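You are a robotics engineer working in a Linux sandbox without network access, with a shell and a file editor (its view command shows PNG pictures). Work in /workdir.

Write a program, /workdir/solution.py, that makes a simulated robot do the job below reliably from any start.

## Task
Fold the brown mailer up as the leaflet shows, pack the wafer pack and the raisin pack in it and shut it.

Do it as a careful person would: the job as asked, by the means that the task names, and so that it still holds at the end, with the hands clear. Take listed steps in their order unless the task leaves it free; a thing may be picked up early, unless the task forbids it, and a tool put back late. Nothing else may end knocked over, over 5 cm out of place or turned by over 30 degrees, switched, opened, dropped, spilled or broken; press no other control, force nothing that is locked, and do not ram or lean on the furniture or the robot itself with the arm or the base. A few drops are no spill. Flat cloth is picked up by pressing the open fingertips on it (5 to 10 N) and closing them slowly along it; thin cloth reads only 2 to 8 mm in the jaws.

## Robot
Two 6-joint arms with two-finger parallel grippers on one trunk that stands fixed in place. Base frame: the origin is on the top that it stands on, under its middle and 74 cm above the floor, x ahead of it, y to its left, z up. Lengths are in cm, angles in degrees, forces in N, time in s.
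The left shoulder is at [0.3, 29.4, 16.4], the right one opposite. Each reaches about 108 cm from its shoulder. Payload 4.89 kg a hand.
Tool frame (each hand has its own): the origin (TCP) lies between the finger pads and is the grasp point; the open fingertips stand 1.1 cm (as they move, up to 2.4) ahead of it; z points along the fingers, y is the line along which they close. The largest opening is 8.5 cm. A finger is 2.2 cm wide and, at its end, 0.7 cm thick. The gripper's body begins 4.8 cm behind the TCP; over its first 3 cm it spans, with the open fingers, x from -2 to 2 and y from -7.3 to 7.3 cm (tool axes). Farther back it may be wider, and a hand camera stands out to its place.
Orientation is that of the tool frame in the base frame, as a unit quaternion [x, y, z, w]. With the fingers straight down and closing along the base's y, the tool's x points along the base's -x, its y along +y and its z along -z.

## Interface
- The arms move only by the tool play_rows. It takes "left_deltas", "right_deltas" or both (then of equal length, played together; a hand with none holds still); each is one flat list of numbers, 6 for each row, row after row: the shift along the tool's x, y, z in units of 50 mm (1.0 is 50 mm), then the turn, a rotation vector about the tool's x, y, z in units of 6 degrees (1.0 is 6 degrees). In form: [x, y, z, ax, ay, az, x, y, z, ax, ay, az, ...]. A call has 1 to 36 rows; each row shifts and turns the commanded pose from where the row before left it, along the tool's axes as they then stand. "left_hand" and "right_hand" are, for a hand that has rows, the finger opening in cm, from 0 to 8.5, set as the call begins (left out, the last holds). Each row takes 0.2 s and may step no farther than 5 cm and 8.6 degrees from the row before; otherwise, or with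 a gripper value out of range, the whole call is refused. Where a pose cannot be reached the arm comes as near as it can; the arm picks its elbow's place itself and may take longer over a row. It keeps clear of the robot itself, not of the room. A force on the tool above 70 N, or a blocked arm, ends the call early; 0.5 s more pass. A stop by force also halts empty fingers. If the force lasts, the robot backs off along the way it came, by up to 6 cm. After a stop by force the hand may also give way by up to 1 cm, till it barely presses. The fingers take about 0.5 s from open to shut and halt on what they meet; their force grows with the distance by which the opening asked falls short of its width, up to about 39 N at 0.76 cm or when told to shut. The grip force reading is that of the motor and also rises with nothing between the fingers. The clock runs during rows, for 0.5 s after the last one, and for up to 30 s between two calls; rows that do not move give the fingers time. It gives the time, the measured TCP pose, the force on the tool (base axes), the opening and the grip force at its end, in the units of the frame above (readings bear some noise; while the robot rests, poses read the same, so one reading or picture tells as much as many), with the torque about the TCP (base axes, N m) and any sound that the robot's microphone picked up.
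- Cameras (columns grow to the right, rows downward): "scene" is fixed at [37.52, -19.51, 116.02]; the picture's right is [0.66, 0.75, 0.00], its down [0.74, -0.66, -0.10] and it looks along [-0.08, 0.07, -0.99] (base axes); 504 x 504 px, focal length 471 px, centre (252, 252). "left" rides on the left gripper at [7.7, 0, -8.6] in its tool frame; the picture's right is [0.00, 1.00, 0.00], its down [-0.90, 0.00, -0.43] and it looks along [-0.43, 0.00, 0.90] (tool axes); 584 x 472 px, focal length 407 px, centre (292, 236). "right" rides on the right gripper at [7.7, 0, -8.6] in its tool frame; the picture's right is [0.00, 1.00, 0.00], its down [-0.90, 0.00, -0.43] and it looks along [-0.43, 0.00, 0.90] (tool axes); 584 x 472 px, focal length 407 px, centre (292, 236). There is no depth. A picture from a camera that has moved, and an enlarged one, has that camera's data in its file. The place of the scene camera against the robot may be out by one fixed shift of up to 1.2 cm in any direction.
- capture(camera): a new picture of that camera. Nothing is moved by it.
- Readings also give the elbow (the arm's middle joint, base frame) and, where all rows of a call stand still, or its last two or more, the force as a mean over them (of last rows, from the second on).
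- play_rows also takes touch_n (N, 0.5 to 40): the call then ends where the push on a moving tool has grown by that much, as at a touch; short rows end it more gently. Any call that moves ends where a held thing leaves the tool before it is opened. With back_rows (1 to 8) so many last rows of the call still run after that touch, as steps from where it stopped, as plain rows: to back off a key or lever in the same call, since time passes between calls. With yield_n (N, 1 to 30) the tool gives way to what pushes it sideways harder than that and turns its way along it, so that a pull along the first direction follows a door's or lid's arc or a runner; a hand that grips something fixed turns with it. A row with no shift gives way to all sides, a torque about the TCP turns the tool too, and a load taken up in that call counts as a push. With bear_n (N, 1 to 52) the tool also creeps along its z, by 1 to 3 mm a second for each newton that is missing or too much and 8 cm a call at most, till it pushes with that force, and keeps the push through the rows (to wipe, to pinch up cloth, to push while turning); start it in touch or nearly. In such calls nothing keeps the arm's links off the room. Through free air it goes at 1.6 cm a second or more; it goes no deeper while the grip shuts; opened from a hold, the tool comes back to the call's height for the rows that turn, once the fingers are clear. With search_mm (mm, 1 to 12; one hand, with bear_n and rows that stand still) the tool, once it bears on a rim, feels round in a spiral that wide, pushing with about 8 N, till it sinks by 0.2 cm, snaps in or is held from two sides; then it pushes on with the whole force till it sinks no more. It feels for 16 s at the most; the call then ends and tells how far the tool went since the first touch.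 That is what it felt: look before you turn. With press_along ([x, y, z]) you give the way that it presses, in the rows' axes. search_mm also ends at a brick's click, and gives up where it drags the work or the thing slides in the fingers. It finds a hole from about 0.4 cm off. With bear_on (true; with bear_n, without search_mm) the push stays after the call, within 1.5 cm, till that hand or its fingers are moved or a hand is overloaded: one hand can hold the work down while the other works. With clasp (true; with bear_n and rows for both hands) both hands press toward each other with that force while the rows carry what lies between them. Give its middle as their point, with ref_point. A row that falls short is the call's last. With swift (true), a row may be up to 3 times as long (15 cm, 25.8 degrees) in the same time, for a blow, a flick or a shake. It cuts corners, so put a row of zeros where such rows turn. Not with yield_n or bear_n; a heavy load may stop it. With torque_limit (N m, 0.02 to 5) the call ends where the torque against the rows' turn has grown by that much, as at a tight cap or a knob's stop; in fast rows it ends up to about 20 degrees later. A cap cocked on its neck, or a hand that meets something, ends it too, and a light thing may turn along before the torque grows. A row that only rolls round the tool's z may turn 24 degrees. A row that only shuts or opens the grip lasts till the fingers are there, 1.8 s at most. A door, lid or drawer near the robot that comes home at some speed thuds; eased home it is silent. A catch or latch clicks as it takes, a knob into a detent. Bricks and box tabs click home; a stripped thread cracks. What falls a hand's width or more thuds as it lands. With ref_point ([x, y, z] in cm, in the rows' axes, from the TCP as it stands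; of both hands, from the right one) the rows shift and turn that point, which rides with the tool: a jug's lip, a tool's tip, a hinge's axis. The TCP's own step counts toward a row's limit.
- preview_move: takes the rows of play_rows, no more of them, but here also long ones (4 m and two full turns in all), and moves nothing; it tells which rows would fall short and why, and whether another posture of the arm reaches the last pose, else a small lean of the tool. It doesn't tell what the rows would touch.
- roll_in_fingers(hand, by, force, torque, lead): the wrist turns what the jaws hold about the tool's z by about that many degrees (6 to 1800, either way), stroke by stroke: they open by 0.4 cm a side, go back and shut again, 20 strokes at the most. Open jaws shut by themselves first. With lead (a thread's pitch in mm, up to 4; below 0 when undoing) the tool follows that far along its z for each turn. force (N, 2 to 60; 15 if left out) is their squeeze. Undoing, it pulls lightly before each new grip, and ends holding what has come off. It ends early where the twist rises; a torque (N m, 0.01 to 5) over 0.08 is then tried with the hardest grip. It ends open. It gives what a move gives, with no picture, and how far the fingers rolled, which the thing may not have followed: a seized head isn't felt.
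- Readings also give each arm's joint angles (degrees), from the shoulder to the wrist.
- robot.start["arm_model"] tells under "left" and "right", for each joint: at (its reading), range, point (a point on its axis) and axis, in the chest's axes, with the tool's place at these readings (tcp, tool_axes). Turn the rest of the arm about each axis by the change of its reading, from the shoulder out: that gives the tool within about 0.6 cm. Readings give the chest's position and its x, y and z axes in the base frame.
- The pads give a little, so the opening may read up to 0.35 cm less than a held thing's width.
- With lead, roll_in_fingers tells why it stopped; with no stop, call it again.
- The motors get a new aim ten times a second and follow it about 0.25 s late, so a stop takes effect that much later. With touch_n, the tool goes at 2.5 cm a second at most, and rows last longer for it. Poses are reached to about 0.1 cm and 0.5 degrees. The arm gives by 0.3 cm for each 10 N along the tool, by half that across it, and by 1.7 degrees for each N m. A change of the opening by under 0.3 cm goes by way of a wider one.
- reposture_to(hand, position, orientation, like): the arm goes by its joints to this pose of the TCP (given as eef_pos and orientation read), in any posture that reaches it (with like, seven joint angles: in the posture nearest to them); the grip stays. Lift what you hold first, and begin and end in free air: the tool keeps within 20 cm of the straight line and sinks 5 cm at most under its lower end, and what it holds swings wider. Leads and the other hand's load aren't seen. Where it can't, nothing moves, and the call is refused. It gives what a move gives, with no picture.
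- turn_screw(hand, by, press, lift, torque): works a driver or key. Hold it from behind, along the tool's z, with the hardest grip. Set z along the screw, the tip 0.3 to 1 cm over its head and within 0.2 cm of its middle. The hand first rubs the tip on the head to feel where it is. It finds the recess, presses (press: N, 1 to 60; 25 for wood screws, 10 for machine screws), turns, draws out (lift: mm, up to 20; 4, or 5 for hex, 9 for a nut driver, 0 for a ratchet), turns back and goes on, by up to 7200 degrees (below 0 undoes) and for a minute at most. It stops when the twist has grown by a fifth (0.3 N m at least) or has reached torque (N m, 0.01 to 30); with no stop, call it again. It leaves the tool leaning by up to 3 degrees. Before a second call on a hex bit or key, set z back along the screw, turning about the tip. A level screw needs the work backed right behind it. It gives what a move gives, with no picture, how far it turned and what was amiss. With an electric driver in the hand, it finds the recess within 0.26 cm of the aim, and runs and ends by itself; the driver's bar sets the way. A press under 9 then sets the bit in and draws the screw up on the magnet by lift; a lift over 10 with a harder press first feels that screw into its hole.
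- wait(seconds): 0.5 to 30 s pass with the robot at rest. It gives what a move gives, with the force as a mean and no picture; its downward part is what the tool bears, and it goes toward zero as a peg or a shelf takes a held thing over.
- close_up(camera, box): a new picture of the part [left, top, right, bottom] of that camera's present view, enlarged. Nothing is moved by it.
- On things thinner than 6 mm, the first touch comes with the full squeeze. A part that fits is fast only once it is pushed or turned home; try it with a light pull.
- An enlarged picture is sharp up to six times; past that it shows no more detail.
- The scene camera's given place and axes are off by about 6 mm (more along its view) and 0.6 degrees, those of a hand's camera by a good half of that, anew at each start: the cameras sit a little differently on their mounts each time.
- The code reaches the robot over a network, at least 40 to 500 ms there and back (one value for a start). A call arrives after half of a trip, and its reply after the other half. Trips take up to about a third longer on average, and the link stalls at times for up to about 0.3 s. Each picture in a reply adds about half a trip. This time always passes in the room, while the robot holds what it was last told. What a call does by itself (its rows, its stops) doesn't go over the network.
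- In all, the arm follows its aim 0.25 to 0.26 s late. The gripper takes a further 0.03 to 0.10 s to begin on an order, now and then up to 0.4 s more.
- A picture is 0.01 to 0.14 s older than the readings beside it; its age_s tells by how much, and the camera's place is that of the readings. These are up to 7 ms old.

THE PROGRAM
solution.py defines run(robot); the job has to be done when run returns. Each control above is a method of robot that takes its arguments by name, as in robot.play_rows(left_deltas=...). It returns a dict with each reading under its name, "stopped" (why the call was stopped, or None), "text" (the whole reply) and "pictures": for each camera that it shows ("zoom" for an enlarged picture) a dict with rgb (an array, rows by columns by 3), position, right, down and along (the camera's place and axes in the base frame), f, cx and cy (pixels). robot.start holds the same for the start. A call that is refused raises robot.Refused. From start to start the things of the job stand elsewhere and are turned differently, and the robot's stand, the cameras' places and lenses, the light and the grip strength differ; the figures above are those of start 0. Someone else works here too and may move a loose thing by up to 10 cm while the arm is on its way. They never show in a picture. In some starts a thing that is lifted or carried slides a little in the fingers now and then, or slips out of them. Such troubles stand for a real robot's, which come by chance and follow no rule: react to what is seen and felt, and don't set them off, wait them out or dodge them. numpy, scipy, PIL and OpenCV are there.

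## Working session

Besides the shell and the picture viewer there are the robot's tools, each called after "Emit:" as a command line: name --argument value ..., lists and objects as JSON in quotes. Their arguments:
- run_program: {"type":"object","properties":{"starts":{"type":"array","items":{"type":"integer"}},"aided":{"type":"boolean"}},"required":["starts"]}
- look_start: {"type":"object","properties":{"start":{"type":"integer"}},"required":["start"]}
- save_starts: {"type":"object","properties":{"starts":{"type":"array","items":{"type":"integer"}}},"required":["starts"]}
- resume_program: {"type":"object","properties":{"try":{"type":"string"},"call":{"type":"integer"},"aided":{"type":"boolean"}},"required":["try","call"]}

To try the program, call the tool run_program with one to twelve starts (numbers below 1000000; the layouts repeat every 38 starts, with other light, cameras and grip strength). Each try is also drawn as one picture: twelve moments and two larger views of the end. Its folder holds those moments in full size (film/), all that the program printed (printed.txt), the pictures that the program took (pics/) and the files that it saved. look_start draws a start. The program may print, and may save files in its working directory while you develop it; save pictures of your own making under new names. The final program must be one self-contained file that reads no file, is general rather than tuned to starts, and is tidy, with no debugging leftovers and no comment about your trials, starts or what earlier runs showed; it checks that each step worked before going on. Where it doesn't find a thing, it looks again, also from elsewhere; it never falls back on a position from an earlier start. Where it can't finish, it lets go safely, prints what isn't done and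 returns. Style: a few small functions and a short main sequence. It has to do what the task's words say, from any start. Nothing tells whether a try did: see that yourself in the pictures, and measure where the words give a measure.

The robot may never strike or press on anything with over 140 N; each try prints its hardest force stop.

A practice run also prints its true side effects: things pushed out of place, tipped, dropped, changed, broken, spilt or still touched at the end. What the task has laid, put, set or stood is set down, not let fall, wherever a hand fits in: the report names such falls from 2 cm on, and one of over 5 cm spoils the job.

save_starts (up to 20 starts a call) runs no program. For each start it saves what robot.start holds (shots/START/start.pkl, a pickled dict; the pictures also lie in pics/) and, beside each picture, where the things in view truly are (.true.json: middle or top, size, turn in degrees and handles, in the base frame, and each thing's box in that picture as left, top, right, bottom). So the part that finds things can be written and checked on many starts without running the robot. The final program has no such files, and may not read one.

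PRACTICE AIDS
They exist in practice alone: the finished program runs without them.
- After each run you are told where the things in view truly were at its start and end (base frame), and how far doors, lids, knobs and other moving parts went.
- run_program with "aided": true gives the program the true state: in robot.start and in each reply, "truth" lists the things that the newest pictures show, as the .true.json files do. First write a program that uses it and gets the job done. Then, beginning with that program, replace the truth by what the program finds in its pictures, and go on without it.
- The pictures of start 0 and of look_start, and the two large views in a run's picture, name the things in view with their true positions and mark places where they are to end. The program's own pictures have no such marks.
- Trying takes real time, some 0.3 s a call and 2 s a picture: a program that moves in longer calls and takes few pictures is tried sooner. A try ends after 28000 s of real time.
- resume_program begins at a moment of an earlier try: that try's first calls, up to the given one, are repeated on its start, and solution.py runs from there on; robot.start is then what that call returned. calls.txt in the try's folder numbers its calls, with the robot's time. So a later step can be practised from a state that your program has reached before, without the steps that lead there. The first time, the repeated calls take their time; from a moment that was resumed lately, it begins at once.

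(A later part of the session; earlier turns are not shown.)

```bash
cd /workdir; d=$(ls -d runs/* | tail -1); head -n -28 $d/printed.txt | cut -c1-150
```

```text
[0] start l:30.4,9.6,11.9 e0.0,0.0,0.0 F0,-1,-0 o5.04 r:20.7,-13.6,3.9 e0.0,0.0,0.0 F1,0,12 o0.92 | M26.9,-7.0,50 bw=84 fw=84 lbe=90 liw=100 low=90 lw
[4] side pinched l:33.3,-0.7,4.3 e-0.2,0.0,0.0 F2,0,1 o0.98 | M26.9,-7.1,50 rfe=90
[11] at S l:22.0,14.5,4.2 e0.0,0.0,0.0 F-8,-3,28 o0.98 | M27.1,7.1,130 
[13] wing (11.9, -3.2) r:25.4,-12.5,9.2 e0.1,-0.0,-0.1 F0,-0,-0 o5.01 |  
[14] wing (12, -1.2) r:26.9,-11.5,10.0 e0.1,-0.1,-0.2 F-1,-0,1 o5.01 |  llw=2 lid=-19
[15] wing (11.7, 0.7) r:27.9,-10.1,10.7 e-0.0,-0.1,-0.2 F-1,-1,-1 o5.01 | M27.2,7.1,130 tilt1 llw=14
[16] wing (10.5, 2.3) r:28.2,-8.3,11.4 e-0.1,-0.1,-0.1 F0,-3,-0 o5.01 | M27.2,7.1,130 tilt2 llw=34
[17] wing (8.4, 3.2) r:27.6,-6.0,11.8 e0.0,0.0,-0.2 F2,-2,-0 o5.05 |  llw=90 lid=-8
[18] wing (6.5, 3.3) r:26.4,-4.6,11.9 e0.0,-0.1,-0.1 F1,-1,-0 o5.05 | M27.2,7.1,130 tilt1 llw=124 lid=-17
[19] wing (5.5, 2.5) r:25.3,-4.3,11.6 e0.1,-0.1,-0.1 F1,-2,-0 o5.05 |  llw=138 lid=-21 tf=2
[20] wing o 3 r:25.4,-4.3,11.6 e0.1,-0.1,-0.2 F2,0,1 o3.07 | M27.2,7.1,130 llw=145 lid=-26
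[21] wing o 1.5 r:25.4,-4.3,11.7 e0.1,-0.0,-0.2 F1,-1,1 o1.48 |  llw=160 lid=-23
[22] wing o 0.8 r:25.4,-4.3,11.7 e0.1,-0.0,-0.1 F1,-0,1 o0.72 |  llw=172 lid=-20
[23] waited r:25.4,-4.3,11.7 e0.1,-0.0,-0.1 F2,1,0 o0.72 |  
[24] wing done l:22.1,14.5,4.2 e0.1,0.0,-0.0 F-2,-1,24 o0.98 r:30.5,-9.7,11.9 e-0.0,-0.1,-0.0 F-2,-0,0 o5.05 |  bw=84 fw=84 lbe=90 liw=101 llw=98 low=
[27] over flap r:20.1,-4.4,19.4 e-0.0,0.3,-0.0 F0,-1,-1 o7.03 |  lid=-22
[28] flap pinched r:20.0,-4.4,19.4 e-0.1,0.3,-0.0 F0,0,-1 o0.28 |  lid=-20 tf=0
[29] flap r:22.9,-2.1,19.3 e0.1,0.3,0.1 F-0,2,-0 o0.31 | M27.2,7.0,130 tf=58
[30] flap r:24.3,-1.0,16.3 e0.2,0.3,0.3 F4,3,10 o0.31 |  lid=-18 tf=116
```

```bash
cd /workdir; cat solution.py; wc -l dev/*.py; cat dev/lib.py
```

```text
import sys; sys.path.insert(0,'/workdir/dev')
from main import *
def run(robot):
    b=Bot(robot); b.show('start'); A,B='left','right'
    S=wing_station(A)
    W=hold_side(b,A,mir(S,A),wing_station(B)); wing(b,B,W)
    flap(b,B,W); W=W(); let_go(b,A); b.show('free'); shut(b,B,W)
    robot.close_up(camera='scene',box=[150,150,400,400])
   25 dev/body.py
   41 dev/fold.py
   96 dev/geo.py
   13 dev/lay.py
  170 dev/lib.py
  189 dev/main.py
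   49 dev/plan.py
   32 dev/seq.py
    8 dev/sheet.py
   25 dev/top.py
  648 total
import numpy as np, json, time
from scipy.spatial.transform import Rotation as Rot
np.set_printoptions(precision=2, suppress=True, linewidth=160)
H=('left','right')
def T(R=np.eye(3),p=(0,0,0)):
    M=np.eye(4); M[:3,:3]=R; M[:3,3]=p; return M
def unit(v):
    v=np.asarray(v,float); return v/np.linalg.norm(v)
def rot(axis,deg): return Rot.from_rotvec(unit(axis)*np.radians(deg)).as_matrix()
def Rz(d): return rot((0,0,1),d)
def aim(z,x):
    z=unit(z); x=np.asarray(x,float); x=unit(x-z*(x@z)); return np.column_stack([x,np.cross(z,x),z])
def down(camdir):
    a=np.radians(camdir); return aim((0,0,-1),(np.cos(a),np.sin(a),0))
def proper(G): return G@S4 if np.linalg.det(G[:3,:3])<0 else G
def interp(A,B,t):
    w=Rot.from_matrix(A[:3,:3].T@B[:3,:3]).as_rotvec()
    return T(A[:3,:3]@Rot.from_rotvec(w*t).as_matrix(),A[:3,3]+(B[:3,3]-A[:3,3])*t)
def nsteps(A,B,cm,deg):
    w=np.degrees(Rot.from_matrix(A[:3,:3].T@B[:3,:3]).magnitude())
    return max(1,int(np.ceil(max(np.linalg.norm(B[:3,3]-A[:3,3])/cm,w/deg))))
def row(A,B):
    return list(A[:3,:3].T@(B[:3,3]-A[:3,3])/5)+list(np.degrees(Rot.from_matrix(A[:3,:3].T@B[:3,:3]).as_rotvec())/6)
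S4=np.diag([1.,-1,1,1])
R0=np.array([[-1.,0,0],[0,0,-1],[0,-1,0]])
LIM=np.array([[-170,170],[-95,112],[2,164],[-66,273],[-170,170],[-175,175]])
def Rx(d):
    c,s=np.cos(np.radians(d)),np.sin(np.radians(d)); return np.array([[1,0,0],[0,c,-s],[0,s,c]])
def Ry(d):
    c,s=np.cos(np.radians(d)),np.sin(np.radians(d)); return np.array([[c,0,s],[0,1,0],[-s,0,c]])
def Rz(d):
    c,s=np.cos(np.radians(d)),np.sin(np.radians(d)); return np.array([[c,-s,0],[s,c,0],[0,0,1]])
def chain(h,q):
    A=T(Rz(-q[0]),(6,42,16.4)); B=A@T(Ry(q[1]),(0,-13.8,0)); C=B@T(Ry(q[2]),(0,13.1,42.5))
    D=C@T(Ry(-q[3]),(0,0,39.2)); E=D@T(Rx(q[4]),(10,-12.7,0)); F=E@T(Ry(q[5])@R0,(0,-24.2,0))
    return [X if h=='left' else S4@X@S4 for X in (A,B,C,D,E,F)]
def fk(h,q): return chain(h,q)[-1]
def ik(h,P,flip=False):
    if h=='right': P=S4@P@S4
    W=P[:3,3]-24.2*P[:3,2]-(6,42,16.4); r2=W[0]**2+W[1]**2-13.4**2
    if r2<=0: return None
    r=np.sqrt(r2); q1=(np.degrees(np.arctan2(-13.4,r)-np.arctan2(W[1],W[0]))+180)%360-180
    R=Rz(q1)@P[:3,:3]; z=R[:,2]; sg=-1 if flip else 1
    q5=sg*np.degrees(np.arccos(np.clip(-z[1],-1,1))); phi=np.degrees(np.arctan2(-sg*z[0],-sg*z[2]))
    Y=Rx(-q5)@Ry(-phi)@R@R0.T; q6=np.degrees(np.arctan2(Y[0,2],Y[0,0]))
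    u,v=r-10*np.cos(np.radians(phi)),W[2]+10*np.sin(np.radians(phi))
    c=(u*u+v*v-42.5**2-39.2**2)/(2*42.5*39.2)
    if abs(c)>1: return None
    e=np.arccos(c); q2=np.degrees(np.arctan2(u,v)-np.arctan2(39.2*np.sin(e),42.5+39.2*c))
    return np.array([q1,q2,np.degrees(e),(q2+np.degrees(e)-phi+76)%360-76,q5,q6])
def notes(r):
    return ' | '.join(l for l in r['text'].split('\n') if not l.startswith(('stops so far','time_s','left_','right_','chest','left joints allow','right joints allow')))
class Bot:
    def __init__(s,robot):
        s.r=robot; s.take(robot.start); s.n=0; s.things={}; s.take(robot.start); s.cmd={h:s.pose(h) for h in H}
    def take(s,r):
        if 'left_eef_pos' in r: s.last=r
        if hasattr(s,'things'):
            for t in r.get('truth') or []: s.things[t['name']]=t
        s.reply=r
        return r
    def pose(s,h): return T(Rot.from_quat(s.last[h+'_orientation']).as_matrix(),s.last[h+'_eef_pos'])
    def force(s,h): return np.array(s.last[h+'_contact_force'])
    def play(s,paths,grip={},**kw):
        n=max(len(p) for p in paths.values())
        cur={h:s.pose(h) for h in paths}
        for i in range(0,n,36):
            a=dict(kw)
            for h,p in paths.items():
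                c=cur[h]=s.cmd[h]; rows=[]
                for k in range(i,min(n,i+36)):
                    B=proper(p[min(k,len(p)-1)]); rows+=row(c,B); c=B
                a[h+'_deltas']=[float(x) for x in rows]; s.cmd[h]=c
                if h in grip and i==0: a[h+'_hand']=float(grip[h])
            r=s.take(s.r.play_rows(**a)); s.n+=1
            x=' | '.join(t for t in notes(r).split(' | ') if not t.startswith('hardest press'))
            if x and 'as much as was asked' not in x: print('   !',x)
            if 'out of reach' in x or 'blocked' in x or 'passed its limit' in x: s.show('FAIL'); raise SystemExit
            if r['stopped'] and 'as much as was asked' in x:
                for h in paths:
                    d=s.cmd[h][:3,3]-cur[h][:3,3]; s.cmd[h]=interp(cur[h],s.cmd[h],(s.pose(h)[:3,3]-cur[h][:3,3])@d/(d@d))
            elif r['stopped'] or 'bear_n' in kw or 'yield_n' in kw or 'out of reach' in x:
                for h in paths: s.cmd[h]=s.pose(h)
            if r['stopped'] or 'out of reach' in x: break
        return r
    def line(s,h,goals,cm=4,deg=7,start=None):
        c=s.cmd[h] if start is None else start; out=[]
        if isinstance(goals,np.ndarray): goals=[goals]
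        for G in map(proper,goals):
            n=nsteps(c,G,cm,deg); out+=[interp(c,G,(k+1)/n) for k in range(n)]; c=G
        return out
    def go(s,cm=4,deg=7,grip={},kw={},**goals):
        return s.play({h:s.line(h,g,cm,deg) for h,g in goals.items()},grip,**kw)
    def q(s,h): return np.delete(s.last[h+'_joint angles'],2)
    def jline(s,h,goals):
        q=ik(h,s.cmd[h]); out=[]
        if isinstance(goals,np.ndarray): goals=[goals]
        for G in map(proper,goals):
            g=ik(h,G); assert g is not None and (g>LIM[:,0]).all() and (g<LIM[:,1]).all(),(h,g)
            n=1
            while True:
                seg=[fk(h,q+(g-q)*k/n) for k in range(n+1)]
                if all(nsteps(a,b,4.2,7.5)==1 for a,b in zip(seg,seg[1:])): break
                n+=1
            out+=seg[1:]; q=g
        return out
    def jgo(s,grip={},**goals):
        return s.play({h:s.jline(h,g) for h,g in goals.items()},grip)
    def mailer(s):
        t=s.things['brown mailer']; return T(Rz(t['yaw']),t['centre'][:2]+[0])
    def wait(s,t): s.n+=1; return s.take(s.r.wait(seconds=t))
    def hold(s,h,n=10):
        return s.play({h:[s.cmd[h]]*5},bear_n=n,bear_on=True,press_along=fl(s.cmd[h][:3,:3].T@(0,0,-1)))
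    def shift(s,h,d,**k):
        P=s.cmd[h].copy(); P[:3,3]+=d; return s.go(**{h:P},**k)
    def show(s,tag='',hs=H):
        tr={t['name']:t for t in s.reply.get('truth') or []}
        a=' '.join(f"{''.join(w[0] for w in n.split()[2:]) if 'lid'!=n.split()[-1] else 'lid'}={t['now']:.0f}" for n,t in sorted(tr.items()) if 'now' in t and abs(t['now'])>0.5)
        m=tr.get('brown mailer',{})
        f=lambda v,d=1:','.join(f'{x:.{d}f}' for x in v)
        now={''.join(w[0] for w in n.split()[2:]) if 'lid'!=n.split()[-1] else 'lid':round(t['now']) for n,t in sorted(tr.items()) if 'now' in t}
        old=s.__dict__.setdefault('angles',{}); a=' '.join(f'{k}={v}' for k,v in now.items() if abs(v-old.get(k,0))>1 or len(hs)>1 and abs(v)>1)
        old.update({k:v for k,v in now.items() if abs(v-old.get(k,0))>1})
        ms=f"M{f(m['centre'][:2])},{m['yaw']:.0f}"+(f" tilt{m['tilt']}" if m.get('tilt') else '') if m else ''
        if ms==getattr(s,'ms',None): ms=''
        elif ms: s.ms=ms
        print(f"[{s.n}] {tag}",*[f"{h[0]}:{f(s.last[h+'_eef_pos'])} e{f(s.pose(h)[:3,3]-s.cmd[h][:3,3])} F{f(s.force(h),0)} o{s.last[h+'_opening']}" for h in hs],'|',ms,a)
TIP=2.38
def tipped(R,p,off=(0,0,TIP)):
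    return T(R,np.asarray(p,float)-R@np.asarray(off,float))
def lean(cam,toward,deg):
    """fingers down, camera toward azimuth cam, then the wrist leans deg toward azimuth toward"""
    a=np.radians(toward)
    return rot((-np.sin(a),np.cos(a),0),deg)@down(cam)

def preview(b,**goals):
    a={}
    for h,G in goals.items(): a[h+'_deltas']=[float(x) for x in row(b.pose(h),G)]
    return b.r.preview_move(**a)
def fl(v): return [float(x) for x in v]
def tipz(o): return 2.38+5.7*(np.sqrt(1-(o/11.4-0.106)**2)-0.9944)
def project(c,P):
    d=np.asarray(P,float)-c['position']; z=d@np.asarray(c['along'])
    return np.stack([c['cx']+c['f']*(d@np.asarray(c['right']))/z,c['cy']+c['f']*(d@np.asarray(c['down']))/z],-1)
def loadpic(f):
    from PIL import Image
    c=json.load(open(f[:-4]+'.json')); c['rgb']=np.array(Image.open(f).convert('RGB')); return c
def rectify(c,O,U,V,u0,u1,v0,v1,s,grid=0):
    import cv2
    u,v=np.meshgrid(np.arange(u0,u1,1/s),np.arange(v1,v0,-1/s))
    px=(project(c,np.asarray(O)+u[...,None]*np.asarray(U)+v[...,None]*np.asarray(V))-0.5).astype(np.float32)
    im=cv2.remap(c['rgb'],px[...,0],px[...,1],cv2.INTER_CUBIC)
    if grid:
        o=im.copy()
        for a in np.arange(np.ceil(u0/grid)*grid,u1,grid):
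            x=int(round((a-u0)*s)); cv2.line(o,(x,0),(x,im.shape[0]),(0,255,255),1); cv2.putText(im,f'{a:g}',(x+1,12),0,0.4,(255,0,0),1)
        for a in np.arange(np.ceil(v0/grid)*grid,v1,grid):
            y=int(round((v1-a)*s)); cv2.line(o,(0,y),(im.shape[1],y),(0,255,255),1); cv2.putText(im,f'{a:g}',(1,y-1),0,0.4,(255,0,0),1)
        im=(im*0.75+o*0.25).astype(np.uint8)
    return im
def sync(b,*hs):
    for h in hs or H: b.cmd[h]=b.pose(h)
up=lambda z:T(p=(0,0,z))
def settle(b,h,G,cm=0.25):
    """reach G as measured"""
    b.go(**{h:G},cm=cm); sync(b,h); e=G[:3,3]-b.pose(h)[:3,3]
    if np.abs(e).max()>0.04: b.go(**{h:G},cm=cm)
def press(b,h,n):
    b.shift(h,(0,0,-0.7),cm=0.12); b.hold(h,n)
def tipin(b,h,M,off): return (np.linalg.inv(M)@b.pose(h)@(*off,1))[:3]
```

```bash
cd /workdir; cat dev/main.py
```

```text
import sys; sys.path.insert(0,'/workdir/dev')
from seq import *
from plan import *
def mir(M,h):
    """the mailer's frame with +X toward that hand"""
    return M if (M[1,0]>0)==(h=='left') else M@FLIPX
def rest(h): return T(down(90),(30,25,28)) if h=='left' else T(down(-90),(30,-25,28))
def follow(b,h,M):
    p=b.pose(h)[:3,3]
    return lambda:T(p=(b.pose(h)[:3,3]-p)*(1,1,0))@M
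def hold_base(b,h,M,x,y,cam=-90,ln=0,high=27):
    G=M@tipped(lean(cam,cam,ln),(x,y,0.3+1.1*np.sin(np.radians(ln))),(0,0,tipz(8.5)))
    travel(b,h,up(0.5)@G,8.5,high); press(b,h,40); b.show('held',[h]); return follow(b,h,M)
def land(b,h,at,high):
    """sets the fingertip on the table just beyond the card's edge"""
    x=0.45; travel(b,h,at(x,1.3),5,high)
    for _ in range(6):
        b.go(**{h:at(x,0.7)}); r=b.go(**{h:at(x,-0.3)},cm=0.12,kw=dict(touch_n=3))
        z=b.pose(h)[2,3]-at(x,0)[2,3]; b.show(f'landed {x:.2f} {z:.2f} {bool(r["stopped"])}',[h])
        if r['stopped'] and z<0.18: return x,z
        b.go(**{h:at(x,0.7)}); x+=0.35 if r['stopped'] else -0.3
    raise RuntimeError('no edge')
def scoop(b,h,F,c,L,high=27,N=16):
    for _ in range(3):
        at=lambda x,z:pad(F,c,(L+x,z),6)
        x,z=land(b,h,at,high); high=1; f=0
        b.go(**{h:at(x,z-0.06)}); b.go(**{h:at(x-1.6,z-0.06)},cm=0.15,kw=dict(touch_n=8)); b.show('touch',[h])
        x=F[:3,0]@(b.cmd[h][:3,3]-at(0,0)[:3,3])
        for _ in range(5):
            x-=min(0.5,(N+1-f)/21)
            b.play({h:b.line(h,at(x,z-0.06),0.2)+[at(x,z-0.06)]*2}); f=b.force(h)@F[:3,0]; b.show(f'pressed {x:.2f}',[h])
            if f>N-1.5 or b.pose(h)[2,3]-at(0,z)[2,3]>0.2: break
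        if f<N-1.5: continue
        P=f/21; F=F@T(p=(x+P,0,0)); print('edge',round(x+P,2))
        arc=lambda a,r:pad(F,c,(0,z+0.12)+r*cs(a)+0.12*cs(a-90),6)
        b.play({h:[arc(a,L-np.interp(a,(0,10,30,68),(P,P+0.12,P+0.12,0.7*P))) for a in (2,5,8,11,14,17,20,26,32,38,44,50,56,62,68)]}); b.show('arc',[h])
        held=np.linalg.norm(b.force(h))>3
        b.go(**{h:[arc(66,L+0.8),arc(45,L+1.3),arc(20,L+1.1)]+[edge_at(F,c,(0,HZ),L,25)]*int(held)},cm=1.5); b.show('again',[h])
        if held: return F
    raise RuntimeError('no scoop')
def take(b,h,F,c,L,over=()):
    b.go(**{h:[edge_at(F,c,(0,HZ),L,a) for a in (37,50,62,74,85,*over)]},cm=1.2); b.show('up',[h])
    if over: b.wait(3); b.show('waited',[h])
    G=pad(F,c,(0,HZ+L-2.6),0,0.3,0)
    b.go(**{h:[edge_at(F,c,(0,HZ),L,a) for a in (*over[-2::-1],85,62)]+[G]},cm=1.5); b.show('centred',[h]); grip(b,h,0,3); b.show('pinched',[h])
    assert b.last[h+'_opening']>0.1
    return G
def crease_pose(F,cam,ln,a,r=4.8):
    half=1.1 if cam==0 else 0.7
    p=np.array((0,HZ))+r*cs(a)+(0.15+half*abs(np.sin(np.radians(a+ln))))*cs(a-90)
    return F@tipped(lean(cam,0,ln),(p[0],0,p[1]))
def crease(b,h,wall,cam,leans,top=156):
    """wall(): the hinge's frame as it is now"""
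    P=lambda a:crease_pose(wall(),cam,np.interp(a,(100,135),leans),a)
    b.go(**{h:[P(a) for a in (55,70,85,100,115,130,140) if a>90 or cam]},cm=1.2); b.show('140',[h])
    a=top
    for _ in range(5):
        b.play({h:b.line(h,P(a),0.3)+[P(a)]*3}); e=(np.linalg.inv(wall())@b.pose(h)-np.linalg.inv(wall())@P(top))[[0,2],3]@cs(top-90)
        b.show(f'top {a:.0f} short {np.degrees(e/4.8):.1f}',[h])
        if e<0.12 or np.linalg.norm(b.force(h))>40: break
        a+=min(5,np.degrees(e/4.8)+1)
    b.wait(2); b.show('waited',[h])
    b.go(**{h:[P(a) for a in (145,130,115,100,85,70)]},cm=1.5); b.show('creased',[h])
def swung(F,deg): return F@T(p=(0,0,HZ))@T(Ry(-deg))@T(p=(0,0,-HZ))@np.linalg.inv(F)
def fetch(b,A,B,M,L):
    W=mir(M,A)
    hold_base(b,B,W,-4,6,180,20,12)
    F=scoop(b,A,W@flat(6,-5.65,-90),1,6.22,12); G=take(b,A,F,1,6.22)
    carry(b,A,B,F,G,L)
def carry(b,A,B,F,G,L):
    b.wait(2); G=swung(F,-36)@G; b.go(cm=1,deg=5,**{A:G}); b.show('relaxed',[A])
    travel(b,B,T(down(-90),(25,-12,15)),high=15)
    b.go(cm=1.5,deg=4,**{A:L@np.linalg.inv(b.mailer())@G}); b.show('at L')
    grip(b,A,4); b.go(**{A:b.cmd[A]@T(p=(0,0,-5))}); travel(b,A,up(14)@pad(mir(L,A)@flat(-3,22.89,90),-1,(6.66,0),6),high=15); b.show('let go')
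def back_wall(b,A,B,M):
    W=hold_base(b,B,mir(M,A),-3.5,-2.5,-90,35,15); W0=W()
    F=scoop(b,A,W0@flat(-3,22.89,90),-1,5.66,15); G=take(b,A,F,-1,5.66)
    K=lambda l:T(p=W0[:3,:3]@(0,*(17.24*cs(l)-(17.24,0))))@G
    b.go(cm=1.5,**{A:[K(l) for l in (10,20,35,55,75,88,100,108)]}); b.show('lifted'); b.wait(3)
    b.go(cm=2,**{A:[K(l) for l in (88,75,65)]}); grip(b,A,5); b.shift(A,(0,0,7)); b.show('free',[A])
    return back_push(b,A,W)
def back_push(b,A,W):
    X0=-5; S=lambda y,z,ln=12:W()@tipped(lean(90,90,ln),(X0,y,z))
    travel(b,A,S(26,9),0,26); b.go(**{A:[S(24,4.5),S(18,4.5,5)]},cm=2); b.show('behind',[A]); b.go(**{A:S(10,4.5,0)},cm=2); b.show('behind',[A])
    crease(b,A,lambda:W()@flat(X0,5.65,90),0,(0,30))
    b.go(**{A:[S(19,4.5,0),S(24,9),S(24,26)]}); b.show('out')
    return W()
def front_crease(b,A,B,W):
    W=hold_base(b,B,W,-16.5,0,180,20,27); wall=lambda:W()@flat(-2,-5.65,-90)
    travel(b,A,crease_pose(wall(),90,20,25,7),0,30); crease(b,A,wall,90,(20,20)); b.shift(A,(0,0,10)); b.show('front done')
def opening(b):
    M=b.mailer(); A,B='left','right'
    for h in H: travel(b,h,rest(h))
    fetch(b,A,B,M,flat(27,16,84))
    W=back_wall(b,A,B,b.mailer()); front_crease(b,A,B,W)

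def tilt(out,front,cam=0): return Rx(front)@Ry(out)@down(cam)
BACK_EAR=[(14.7,11,1.8,38,10,0),(12.9,11,1.5,43,9,0),(13.0,7.8,1.5,45,6,0),(13.3,6.2,1.7,46,8,0),(13.1,4.2,1.9,45,18,-12),(12.0,2.6,2.1,36,26,-40),(10.4,1.9,2.2,24,26,-70),(8.8,1.9,2.2,18,25,-90),(7.3,2.5,2.2,18,23,-90),(6.4,3.8,2.2,18,22,-90)]
FRONT_EAR=[(10.6,-10.6,1.3,5,24,-90),(11.0,-8.8,1.3,5,24,-90),(12.8,-6.9,1.3,10,20,-90),(13.3,-4.8,1.4,16,14,-90),(12.4,-2.8,1.6,20,6,-90),(10.2,-2.0,2.4,20,0,-90),(9,-1.9,3,18,-2,-90),(7.5,-2.3,3,17,-4,-90),(6.6,-3.3,3,17,-6,-90)]
def keys(K): return [tipped(tilt(o,f,c),(x,y,z)) for x,y,z,o,f,c in K]
def ears(b,h,W,high=27):
    for K,via in ((keys(BACK_EAR),(0,0,0)),(keys(FRONT_EAR),(0,0,0))):
        travel(b,h,W()@T(p=via)@K[0],0,high); b.show('ear start',[h]); high=11
        b.go(cm=1.2,**{h:[W()@k for k in K[:5]]}); b.show('ear',[h]); b.go(cm=1.2,**{h:[W()@k for k in K[5:]]}); b.show('ear',[h]); b.wait(2); b.show('ear',[h])
        b.go(cm=1.5,**{h:[W()@k for k in (K[-2],K[-3],K[-4],up(6)@K[-4])]}); b.show('ear done',[h])
def hold_floor(b,h,M):
    W=mir(M,OTHER[h]); G=W@tipped(tilt(-25,12,-90),(-6.5,-1,0.9))
    travel(b,h,up(0.5)@G,0,27); press(b,h,40); b.show('held',[h])
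    return follow(b,h,W)
ROLL=[(0,37),(0,50),(4,65),(15,85),(32,102),(50,120),(70,140),(84,154)]
def roll_pose(W,al,th):
    return edge_at(W@flat(9.33,-0.2,0),-1,np.array((0,HZ))+6.98*cs(al),6.17,th)
CURL=[(19.5,13,10),(19.3,8.3,10),(15.2,8.6,10),(10.6,9.8,15),(7.7,8.6,22),(6.9,7.3,25),(6.6,5.8,15),(7.0,4.7,5)]
def seat_pose(z): return tipped(lean(-90,-90,36),(9.0,3.0,z))
def raise_side(b,h,W):
    W0=W(); F=scoop(b,h,W0@flat(16.31,-0.2,0),-1,6.17,14); e=(np.linalg.inv(W0)@F)[0,3]-16.31
    V=lambda:W()@T(p=(e,0,0))
    b.go(cm=0.9,**{h:[roll_pose(V(),*k) for k in ROLL]}); b.show('rolled',[h]); b.wait(1)
    b.go(cm=2,**{h:[V()@jawo(x,z,5,5) for x,z in ((9,13),(14,14.5),(21,14))]}); b.show('off',[h])
    return V
def curl_side(b,h,W):
    b.go(grip={h:4.3},**{h:[W()@jaw(*k,4.3) for k in CURL[:2]]})
    for k in CURL[2:]: b.go(cm=0.8,**{h:W()@jaw(*k,4.3)}); b.show(str(k),[h])
    for o,z in ((3.2,4.2),(2.2,3.9),(1.4,3.7),(0,3.6)):
        b.go(cm=0.3,grip={h:o},**{h:W()@jawc(9.05,z,0,o)}); b.show(f'o {o}',[h])
def seat_side(b,h,W):
    grip(b,h,2); b.go(cm=0.8,deg=5,**{h:W()@seat_pose(3.2)}); grip(b,h,0,3); b.show('leaned',[h]); grip(b,h,1.05,3); z=2.4
    for k in range(12):
        r=b.go(cm=0.2,**{h:W()@seat_pose(z)}); b.show(f'seat {z:.1f}',[h])
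        if 'click' in r['text']: break
        if b.force(h)[2]<30: z-=0.4
        else:
            r=grip(b,h,0,3); b.show('pinch',[h])
            if 'click' in r['text']: break
            r=grip(b,h,1.05,3); z-=0.15
            if 'click' in r['text']: break
    b.go(cm=0.5,grip={h:3},**{h:W()@seat_pose(3.5)}); b.go(**{h:W()@seat_pose(3.5)@T(p=(0,0,-7))}); b.show('seated')
def station(h): return flat(27,-16,89) if h=='left' else flat(27,16,91)

GRASP=tipped(lean(90,-90,30),(9.0,0.3,2.2))
def let_go(b,h):
    if b.last[h+'_opening']>0.2: grip(b,h,3,3); sync(b,h); b.go(**{h:b.cmd[h]@T(p=(0,0,-7))})
    travel(b,h,rest(h))
def hold_side(b,h,W,S,n=25):
    travel(b,h,W@GRASP@T(p=(0,0,-7)),4,14); b.go(**{h:W@GRASP}); grip(b,h,0,3); b.show('side pinched',[h])
    let_go(b,OTHER[h])
    b.go(cm=2,deg=4,**{h:mir(S,h)@GRASP}); press(b,h,n); b.show('at S',[h])
    return follow(b,h,mir(S,OTHER[h]))
def side(b,h,W):
    ears(b,h,W); W=raise_side(b,h,W); curl_side(b,h,W); seat_side(b,h,W); return W()
def lid_frame(W,lid=-18,bw=84): return W@T(Rx(bw),(0,5.65,HZ))@T(Rx(lid),(0,6.28,0))
def wing_pose(x,n,o=5,s=4.9,beta=22):
    R=aim((*-cs(beta),0),(*cs(beta+90),0))
    return tipped(R,(x,s,n-o/2),(0,0,tipz(o)))
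WING=[(16,-3.2),(11.9,-3.2),(12,-1.2),(11.7,0.7),(10.5,2.3),(8.4,3.2),(6.5,3.3),(5.5,2.5)]
def wing(b,h,W,high=27):
    F=lid_frame(W()); travel(b,h,F@wing_pose(*WING[0]),5,high)
    for k in WING[1:]: b.go(cm=1,**{h:F@wing_pose(*k)}); b.show(f'wing {k}',[h])
    for o in (3,1.5,0.8): b.go(cm=0.5,grip={h:o},**{h:F@wing_pose(5.3,o/2+0.15,o)}); b.show(f'wing o {o}',[h])
    b.wait(2); b.show('waited',[h])
    b.go(cm=0.8,grip={h:5},**{h:[F@wing_pose(*k) for k in ((5.5,2.5),(6.5,3.3),(8.4,3.2),(13,3.2))]}); b.show('wing done')

def wing_station(h): return flat(27,-7,50) if h=='left' else flat(27,7,130)
ALONG=aim((0,-1,0),(1,0,0))
def corner(W,lid): return lid_frame(W,lid)@T(p=(4.5,10.96,0))
def flap_pose(C,th,s,n=0,o=0.3): return C@T(Rx(th))@tipped(ALONG,(0,s,n),(0,0,tipz(o)))
def flap(b,h,W,lid=-21):
    C=corner(W(),lid); travel(b,h,flap_pose(C,0,8,0,7),7,30); b.go(**{h:flap_pose(C,0,1.2,0,0.3)}); b.show('over flap',[h]); grip(b,h,0,3); b.show('flap pinched',[h])
    for A in ((20,40,60),(80,100,120)): b.go(cm=1.5,**{h:[flap_pose(C,a,1.2) for a in A]}); b.show('flap',[h])
    b.wait(2); b.go(cm=1.5,**{h:[flap_pose(C,a,1.2) for a in (100,85,70)]}); b.show('flap',[h]); grip(b,h,3.4); b.show('flap',[h])
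    b.go(**{h:[flap_pose(C,70,7.5),flap_pose(C,35,8),flap_pose(C,0,4,1.2,3.4)]}); b.show('above',[h])
    for s in (1,0,-1.5,-3.2): b.go(cm=1,**{h:flap_pose(C,0,s,1.2,3.4)}); b.show(f'down {s}',[h])
    for o in (2,0): b.go(cm=0.5,grip={h:o},**{h:flap_pose(C,0,-3.2,0.15+o*0.3,o)}); b.show(f'flap o {o}',[h])
def straddle(C,phi,d=3.2):
    """the pose and the opening with one fingertip on the lid and one on the flap"""
    o=2*d*np.sin(np.radians(phi/2))+0.3
    return C@T(Rx(-phi/2))@tipped(ALONG,(0,-d*np.cos(np.radians(phi/2)),0),(0,0,tipz(o))),o
def shut(b,h,W,lid=-21):
    C=lambda e:corner(W,96-e)
    for E in ((105,90,75),(60,45)): b.go(cm=1.5,**{h:[flap_pose(C(e),0,-3.2,0.15) for e in E]}); b.show('swing',[h])
    for phi in (20,36,52,68):
        G,o=straddle(C(45),phi); b.go(cm=0.5,deg=3,grip={h:o},**{h:G}); b.show(f'phi {phi}',[h])
    for e in (35,25): b.go(cm=0.7,**{h:straddle(C(e),68)[0]}); b.show(f'e {e}',[h])
    def tip(e,pitch,o):
        R=Rx(e-pitch)@ALONG; return C(e)@tipped(R,(0,-3.2,-0.15),(0,-o/2*np.sign(ALONG[2,1]),tipz(o)))
    b.go(cm=0.7,deg=4,grip={h:5},**{h:tip(25,70,5)}); b.show('let flap go',[h])
    b.go(cm=0.7,deg=4,grip={h:7},**{h:tip(25,90,7)}); b.show('let flap go',[h])
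    for e in (15,8,4,0,-2): b.go(cm=0.4,**{h:tip(e,90,7)}); b.show(f'e {e}',[h])
    b.wait(2); b.shift(h,(0,0,10)); b.show('shut'); b.wait(5); b.show('later')
```

```bash
cd /workdir; cat dev/fold.py dev/seq.py dev/plan.py
```

```text
import sys; sys.path.insert(0,'/workdir/dev')
from lib import *
HZ=0.2
FLIPX=np.diag([-1.,1,1,1])
OTHER={'left':'right','right':'left'}
def side(M,s):
    """maps poses written for the +X side to the base frame"""
    return (lambda G:M@G) if s>0 else (lambda G:M@FLIPX@G@S4)
def finger(cam,toward,deg,p,off=(0,0,TIP)): return tipped(lean(cam,toward,deg),p,off)
def grip(b,h,o,n=2): return b.play({h:[b.cmd[h]]*n},grip={h:o})
def lift(b,h,z=10):
    sync(b,h); b.shift(h,(0,0,z)); sync(b,h)
def hold_down(b,h,G,o=0,n=40,high=12):
    b.jgo(grip={h:o},**{h:up(high)@G}); b.go(**{h:up(0.5)@G}); press(b,h,n)
def edge_lift(b,h,W,length,top,P=0.7,hold=None):
    """W(G): poses in a frame whose origin is on the hinge (table level), flap along +X"""
    off=(-1.1,0,TIP); R=down(0); F=lambda x,z:W(tipped(R,(x,0,z),off))
    b.jgo(grip={h:0},**{h:F(length+1.0,10)}); b.go(**{h:F(length+1.0,1.0)}); sync(b,h); settle(b,h,F(length+1.0,0.1),0.15)
    r=b.go(**{h:F(length-1.0,0.1)},cm=0.15,kw=dict(touch_n=4))
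    c=(np.linalg.inv(F(0,0))@b.pose(h))[:3,3]; e=c[0]; print('edge at',round(e,2),'z',round(-c[2],2),r['stopped'])
    arc=lambda a:(lambda r,t:F(r*np.cos(np.radians(a))-t*np.sin(np.radians(a)),HZ+r*np.sin(np.radians(a))+t*np.cos(np.radians(a))))(e-np.interp(a,(0,70,110,150),(P,P,0.4,0.25)),-0.12)
    b.go(**{h:arc(0)},cm=0.2)
    b.play({h:[arc(a) for a in list(np.arange(2,20,3))+list(np.arange(20,top,6))+[top]]})
    return arc
EAR={-1:[(12.9,-9.0,1.2,-90,-90,15),(12.9,-7.5,1.2,-90,-90,15),(13.4,-5.8,1.2,-90,-60,20),(12.25,-3.2,1.2,-90,-30,25),(10,-1.9,1.2,-90,0,26),(8.2,-1.8,1.2,-90,26,24),(6.9,-2.3,1.2,-90,43,22),(6,-3,1.2,-90,55,19),(5.55,-3.55,1.2,-90,60,18)]}
def ear(b,h,W,sy):
    K=[W(finger(c,a,l,(x,y,z))) for x,y,z,c,a,l in EAR[sy]]
    b.jgo(grip={h:0},**{h:up(10)@K[0]}); b.go(**{h:K[0]})
    for i,k in enumerate(K[1:]): b.go(**{h:k},cm=0.8); b.show(f'ear{i}',[h])
    b.go(**{h:[K[-2],K[-3],K[-4],K[-5]]},cm=1); b.shift(h,(0,0,9)); b.show('ear done',[h])
def jaw(x,z,ln,o,y=-0.7):
    """inner fingertip at (x,z)"""
    return tipped(lean(-90,0,ln),(x,y,z),(0,o/2*-np.sign(down(-90)[0,1]),tipz(o)))
SG=np.sign(down(-90)[0,1])
def jawo(x,z,ln,o,y=-0.7):
    """outer fingertip (pad side) at (x,z)"""
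    return tipped(lean(-90,0,ln),(x,y,z),(0,o/2*SG,tipz(o)))
def jawc(x,z,ln,o=0.3,y=-0.7):
    """middle between the fingertips at (x,z)"""
    return tipped(lean(-90,0,ln),(x,y,z),(0,0,tipz(o)))
def cs(a): return np.array([np.cos(np.radians(a)),np.sin(np.radians(a))])
import sys; sys.path.insert(0,'/workdir/dev')
from fold import *
def flat(x,y,yaw): return T(Rz(yaw),(x,y,0))
def pad(F,c,p,ln=5,o=5,which=1):
    """tool across a crease: F has its origin on the crease and the flap along x; which: 1 outer tip, 0 middle, -1 inner tip at p=(x,z)"""
    R=lean(90*c,0,ln)
    return F@tipped(R,(p[0],0,p[1]),(0,which*o/2*np.sign(R[0,1]),tipz(o)))
def edge_at(F,c,hinge,L,th,lap=2.2,o=5):
    return pad(F,c,np.asarray(hinge)+0.15*cs(th-90)+L*cs(th)-lap*cs(max(th,85)),5,o)
def scoop(b,h,F,c,L,P=0.5,N=14):
    """lifts the flap's edge with one pad, then takes it anew 2.2 cm up the pad; returns F moved onto the felt crease"""
    b.jgo(grip={h:5},**{h:pad(F,c,(L+1.0,10))}); b.go(**{h:pad(F,c,(L+1.0,1.0))}); sync(b,h); settle(b,h,pad(F,c,(L+1.0,0.06)),0.15)
    r=b.go(**{h:pad(F,c,(L-1.0,0.06))},cm=0.15,kw=dict(touch_n=4))
    e=F[:3,0]@(b.pose(h)[:3,3]-pad(F,c,(L,0))[:3,3]); print('edge off',round(e,2),bool(r['stopped'])); F=F@T(p=(e,0,0))
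    arc=lambda a,r:pad(F,c,(0,HZ)+r*cs(a)+0.16*cs(a-90))
    for _ in range(3):
        b.play({h:b.line(h,arc(0,L-P),0.2)+[arc(0,L-P)]*2}); f=b.force(h)@F[:3,0]; b.show(f'pressed {P:.2f}',[h])
        if f>N-2.5: break
        P=min(P*N/max(f,1),P+0.5)
    b.play({h:[arc(a,L-np.interp(a,(30,68),(P,0.7*P))) for a in (2,5,8,11,14,17,20,26,32,38,44,50,56,62,68)]}); b.show('arc',[h])
    b.go(**{h:[arc(66,L+0.8),arc(45,L+1.3),arc(20,L+1.1),edge_at(F,c,(0,HZ),L,25)]},cm=1.5); b.show('again',[h])
    return F
def take(b,h,F,c,L):
    """from the scoop on to a pinch on the upright flap"""
    b.go(**{h:[edge_at(F,c,(0,HZ),L,a) for a in (37,50,62,74,85)]},cm=1); b.show('up',[h])
    G=pad(F,c,(0,HZ+L-2.6),0,0.3,0)
    b.go(**{h:[edge_at(F,c,(0,HZ),L,62),G]},cm=1); b.show('centred',[h]); grip(b,h,0,3); b.show('pinched',[h])
    assert b.last[h+'_opening']>0.1
    return G
def hold_base(b,h,M,x,y,cam=-90,ln=0):
    G=M@tipped(lean(cam,cam,ln),(x,y,0.3+1.1*np.sin(np.radians(ln))),(0,0,tipz(8.5)))
    hold_down(b,h,G,8.5); b.show('held',[h])
import sys; sys.path.insert(0,'/workdir/dev')
from lib import *
# link, from, to, radius
CAPS=[(0,(0,0,-14),(0,0,2),6),(1,(0,10,0),(0,-2,0),6),(1,(0,0,0),(0,0,40),5),(2,(0,-14,0),(0,-2,0),5.5),(2,(0,0,1),(0,0,39),3.8),
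      (3,(0,2,0),(0,-12,0),4),(3,(-1,-12.7,0),(11,-12.7,0),4),(5,(0,0,-26.2),(0,0,-14.2),4),(5,(0,0,-14),(0,0,-8),3.75),
      (5,(0,-4.3,-6.3),(0,4.3,-6.3),2.2),(5,(8.1,0,-9.6),(8,0,-9.7),2),(5,(0,0,-5),(0,0,1),2),(5,(-3.7,0,-9.6),(-3.6,0,-9.6),1)]
_B=[(k,r,*p,1) for k,a,b,r in CAPS for p in np.linspace(a,b,int(np.linalg.norm(np.subtract(a,b))/2)+2)]
_B=np.array(_B); LINK=_B[:,0].astype(int); RAD=_B[:,1]; LOC=_B[:,2:]
POSTB=np.array([(0,0,z,5 if z<=10 else 2) for z in range(0,100,2)],float)
def balls(h,q):
    F=np.array(chain('left',q)); P=np.einsum('nij,nj->ni',F[LINK],LOC)[:,:3]
    return np.c_[P*(1,1 if h=='left' else -1,1),RAD]
def gap(A,B): return (np.linalg.norm(A[:,None,:3]-B[None,:,:3],axis=2)-A[:,None,3]-B[None,:,3]).min()
def room(h,q,other):
    """least clearance of an arm posture, less the margins"""
    if q is None or (q<LIM[:,0]+2).any() or (q>LIM[:,1]-1).any(): return -9
    A=balls(h,q)
    return min(gap(A[LINK>=3],A[LINK<=1])-4.2,gap(A,POSTB)-2,gap(A,other)-4.5)
def route(h,q0,q1,other,floor):
    def least(qs):
        Q=np.vstack([np.linspace(a,b,int(np.abs(a-b).max()/6)+2) for a,b in zip(qs,qs[1:])])
        m=9
        for q in Q:
            m=min(m,room(h,q,other),(balls(h,q)[LINK>=3]@(0,0,1,-1)).min()-floor)
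            if m<need: break
        return m
    need=min(0.5,room(h,q0,other),room(h,q1,other))-0.3
    if room(h,q1,other)<-1.5: raise RuntimeError(f'goal out of reach {q1} {room(h,q1,other)}')
    if least([q0,q1])>=need: return [q1]
    rng=np.random.default_rng(0)
    for k in range(600):
        via=q0+(q1-q0)*rng.uniform(0.1,0.9,6)+rng.normal(size=6)*(5+k/15)*(1,1,1,1,0.4,0.4)
        if room(h,via,other)>=need and least([q0,via,q1])>=need: return [via,q1]
    raise RuntimeError('no route')
OTHER={'left':'right','right':'left'}
def raised(G,z): G=proper(G).copy(); G[2,3]=max(G[2,3],z); return G
def travel(b,h,G,o=None,high=27):
    """up, across by the joints and down to G"""
    sync(b,h); G=proper(G); B=raised(G,high)
    if b.cmd[h][2,3]<high-1: b.go(cm=4.8,**{h:raised(b.cmd[h],high)}); sync(b,h)
    other=balls(OTHER[h],b.q(OTHER[h])); q=ik(h,b.cmd[h]); rows=[]
    for g in route(h,q,ik(h,B),other,high-5):
        n=1
        while True:
            seg=[fk(h,q+(g-q)*k/n) for k in range(n+1)]
            if all(nsteps(u,v,4.8,8.3)==1 for u,v in zip(seg,seg[1:])): break
            n+=1
        rows+=seg[1:]; q=g
    b.play({h:rows+b.line(h,G,4,start=B)},grip={} if o is None else {h:o})
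```

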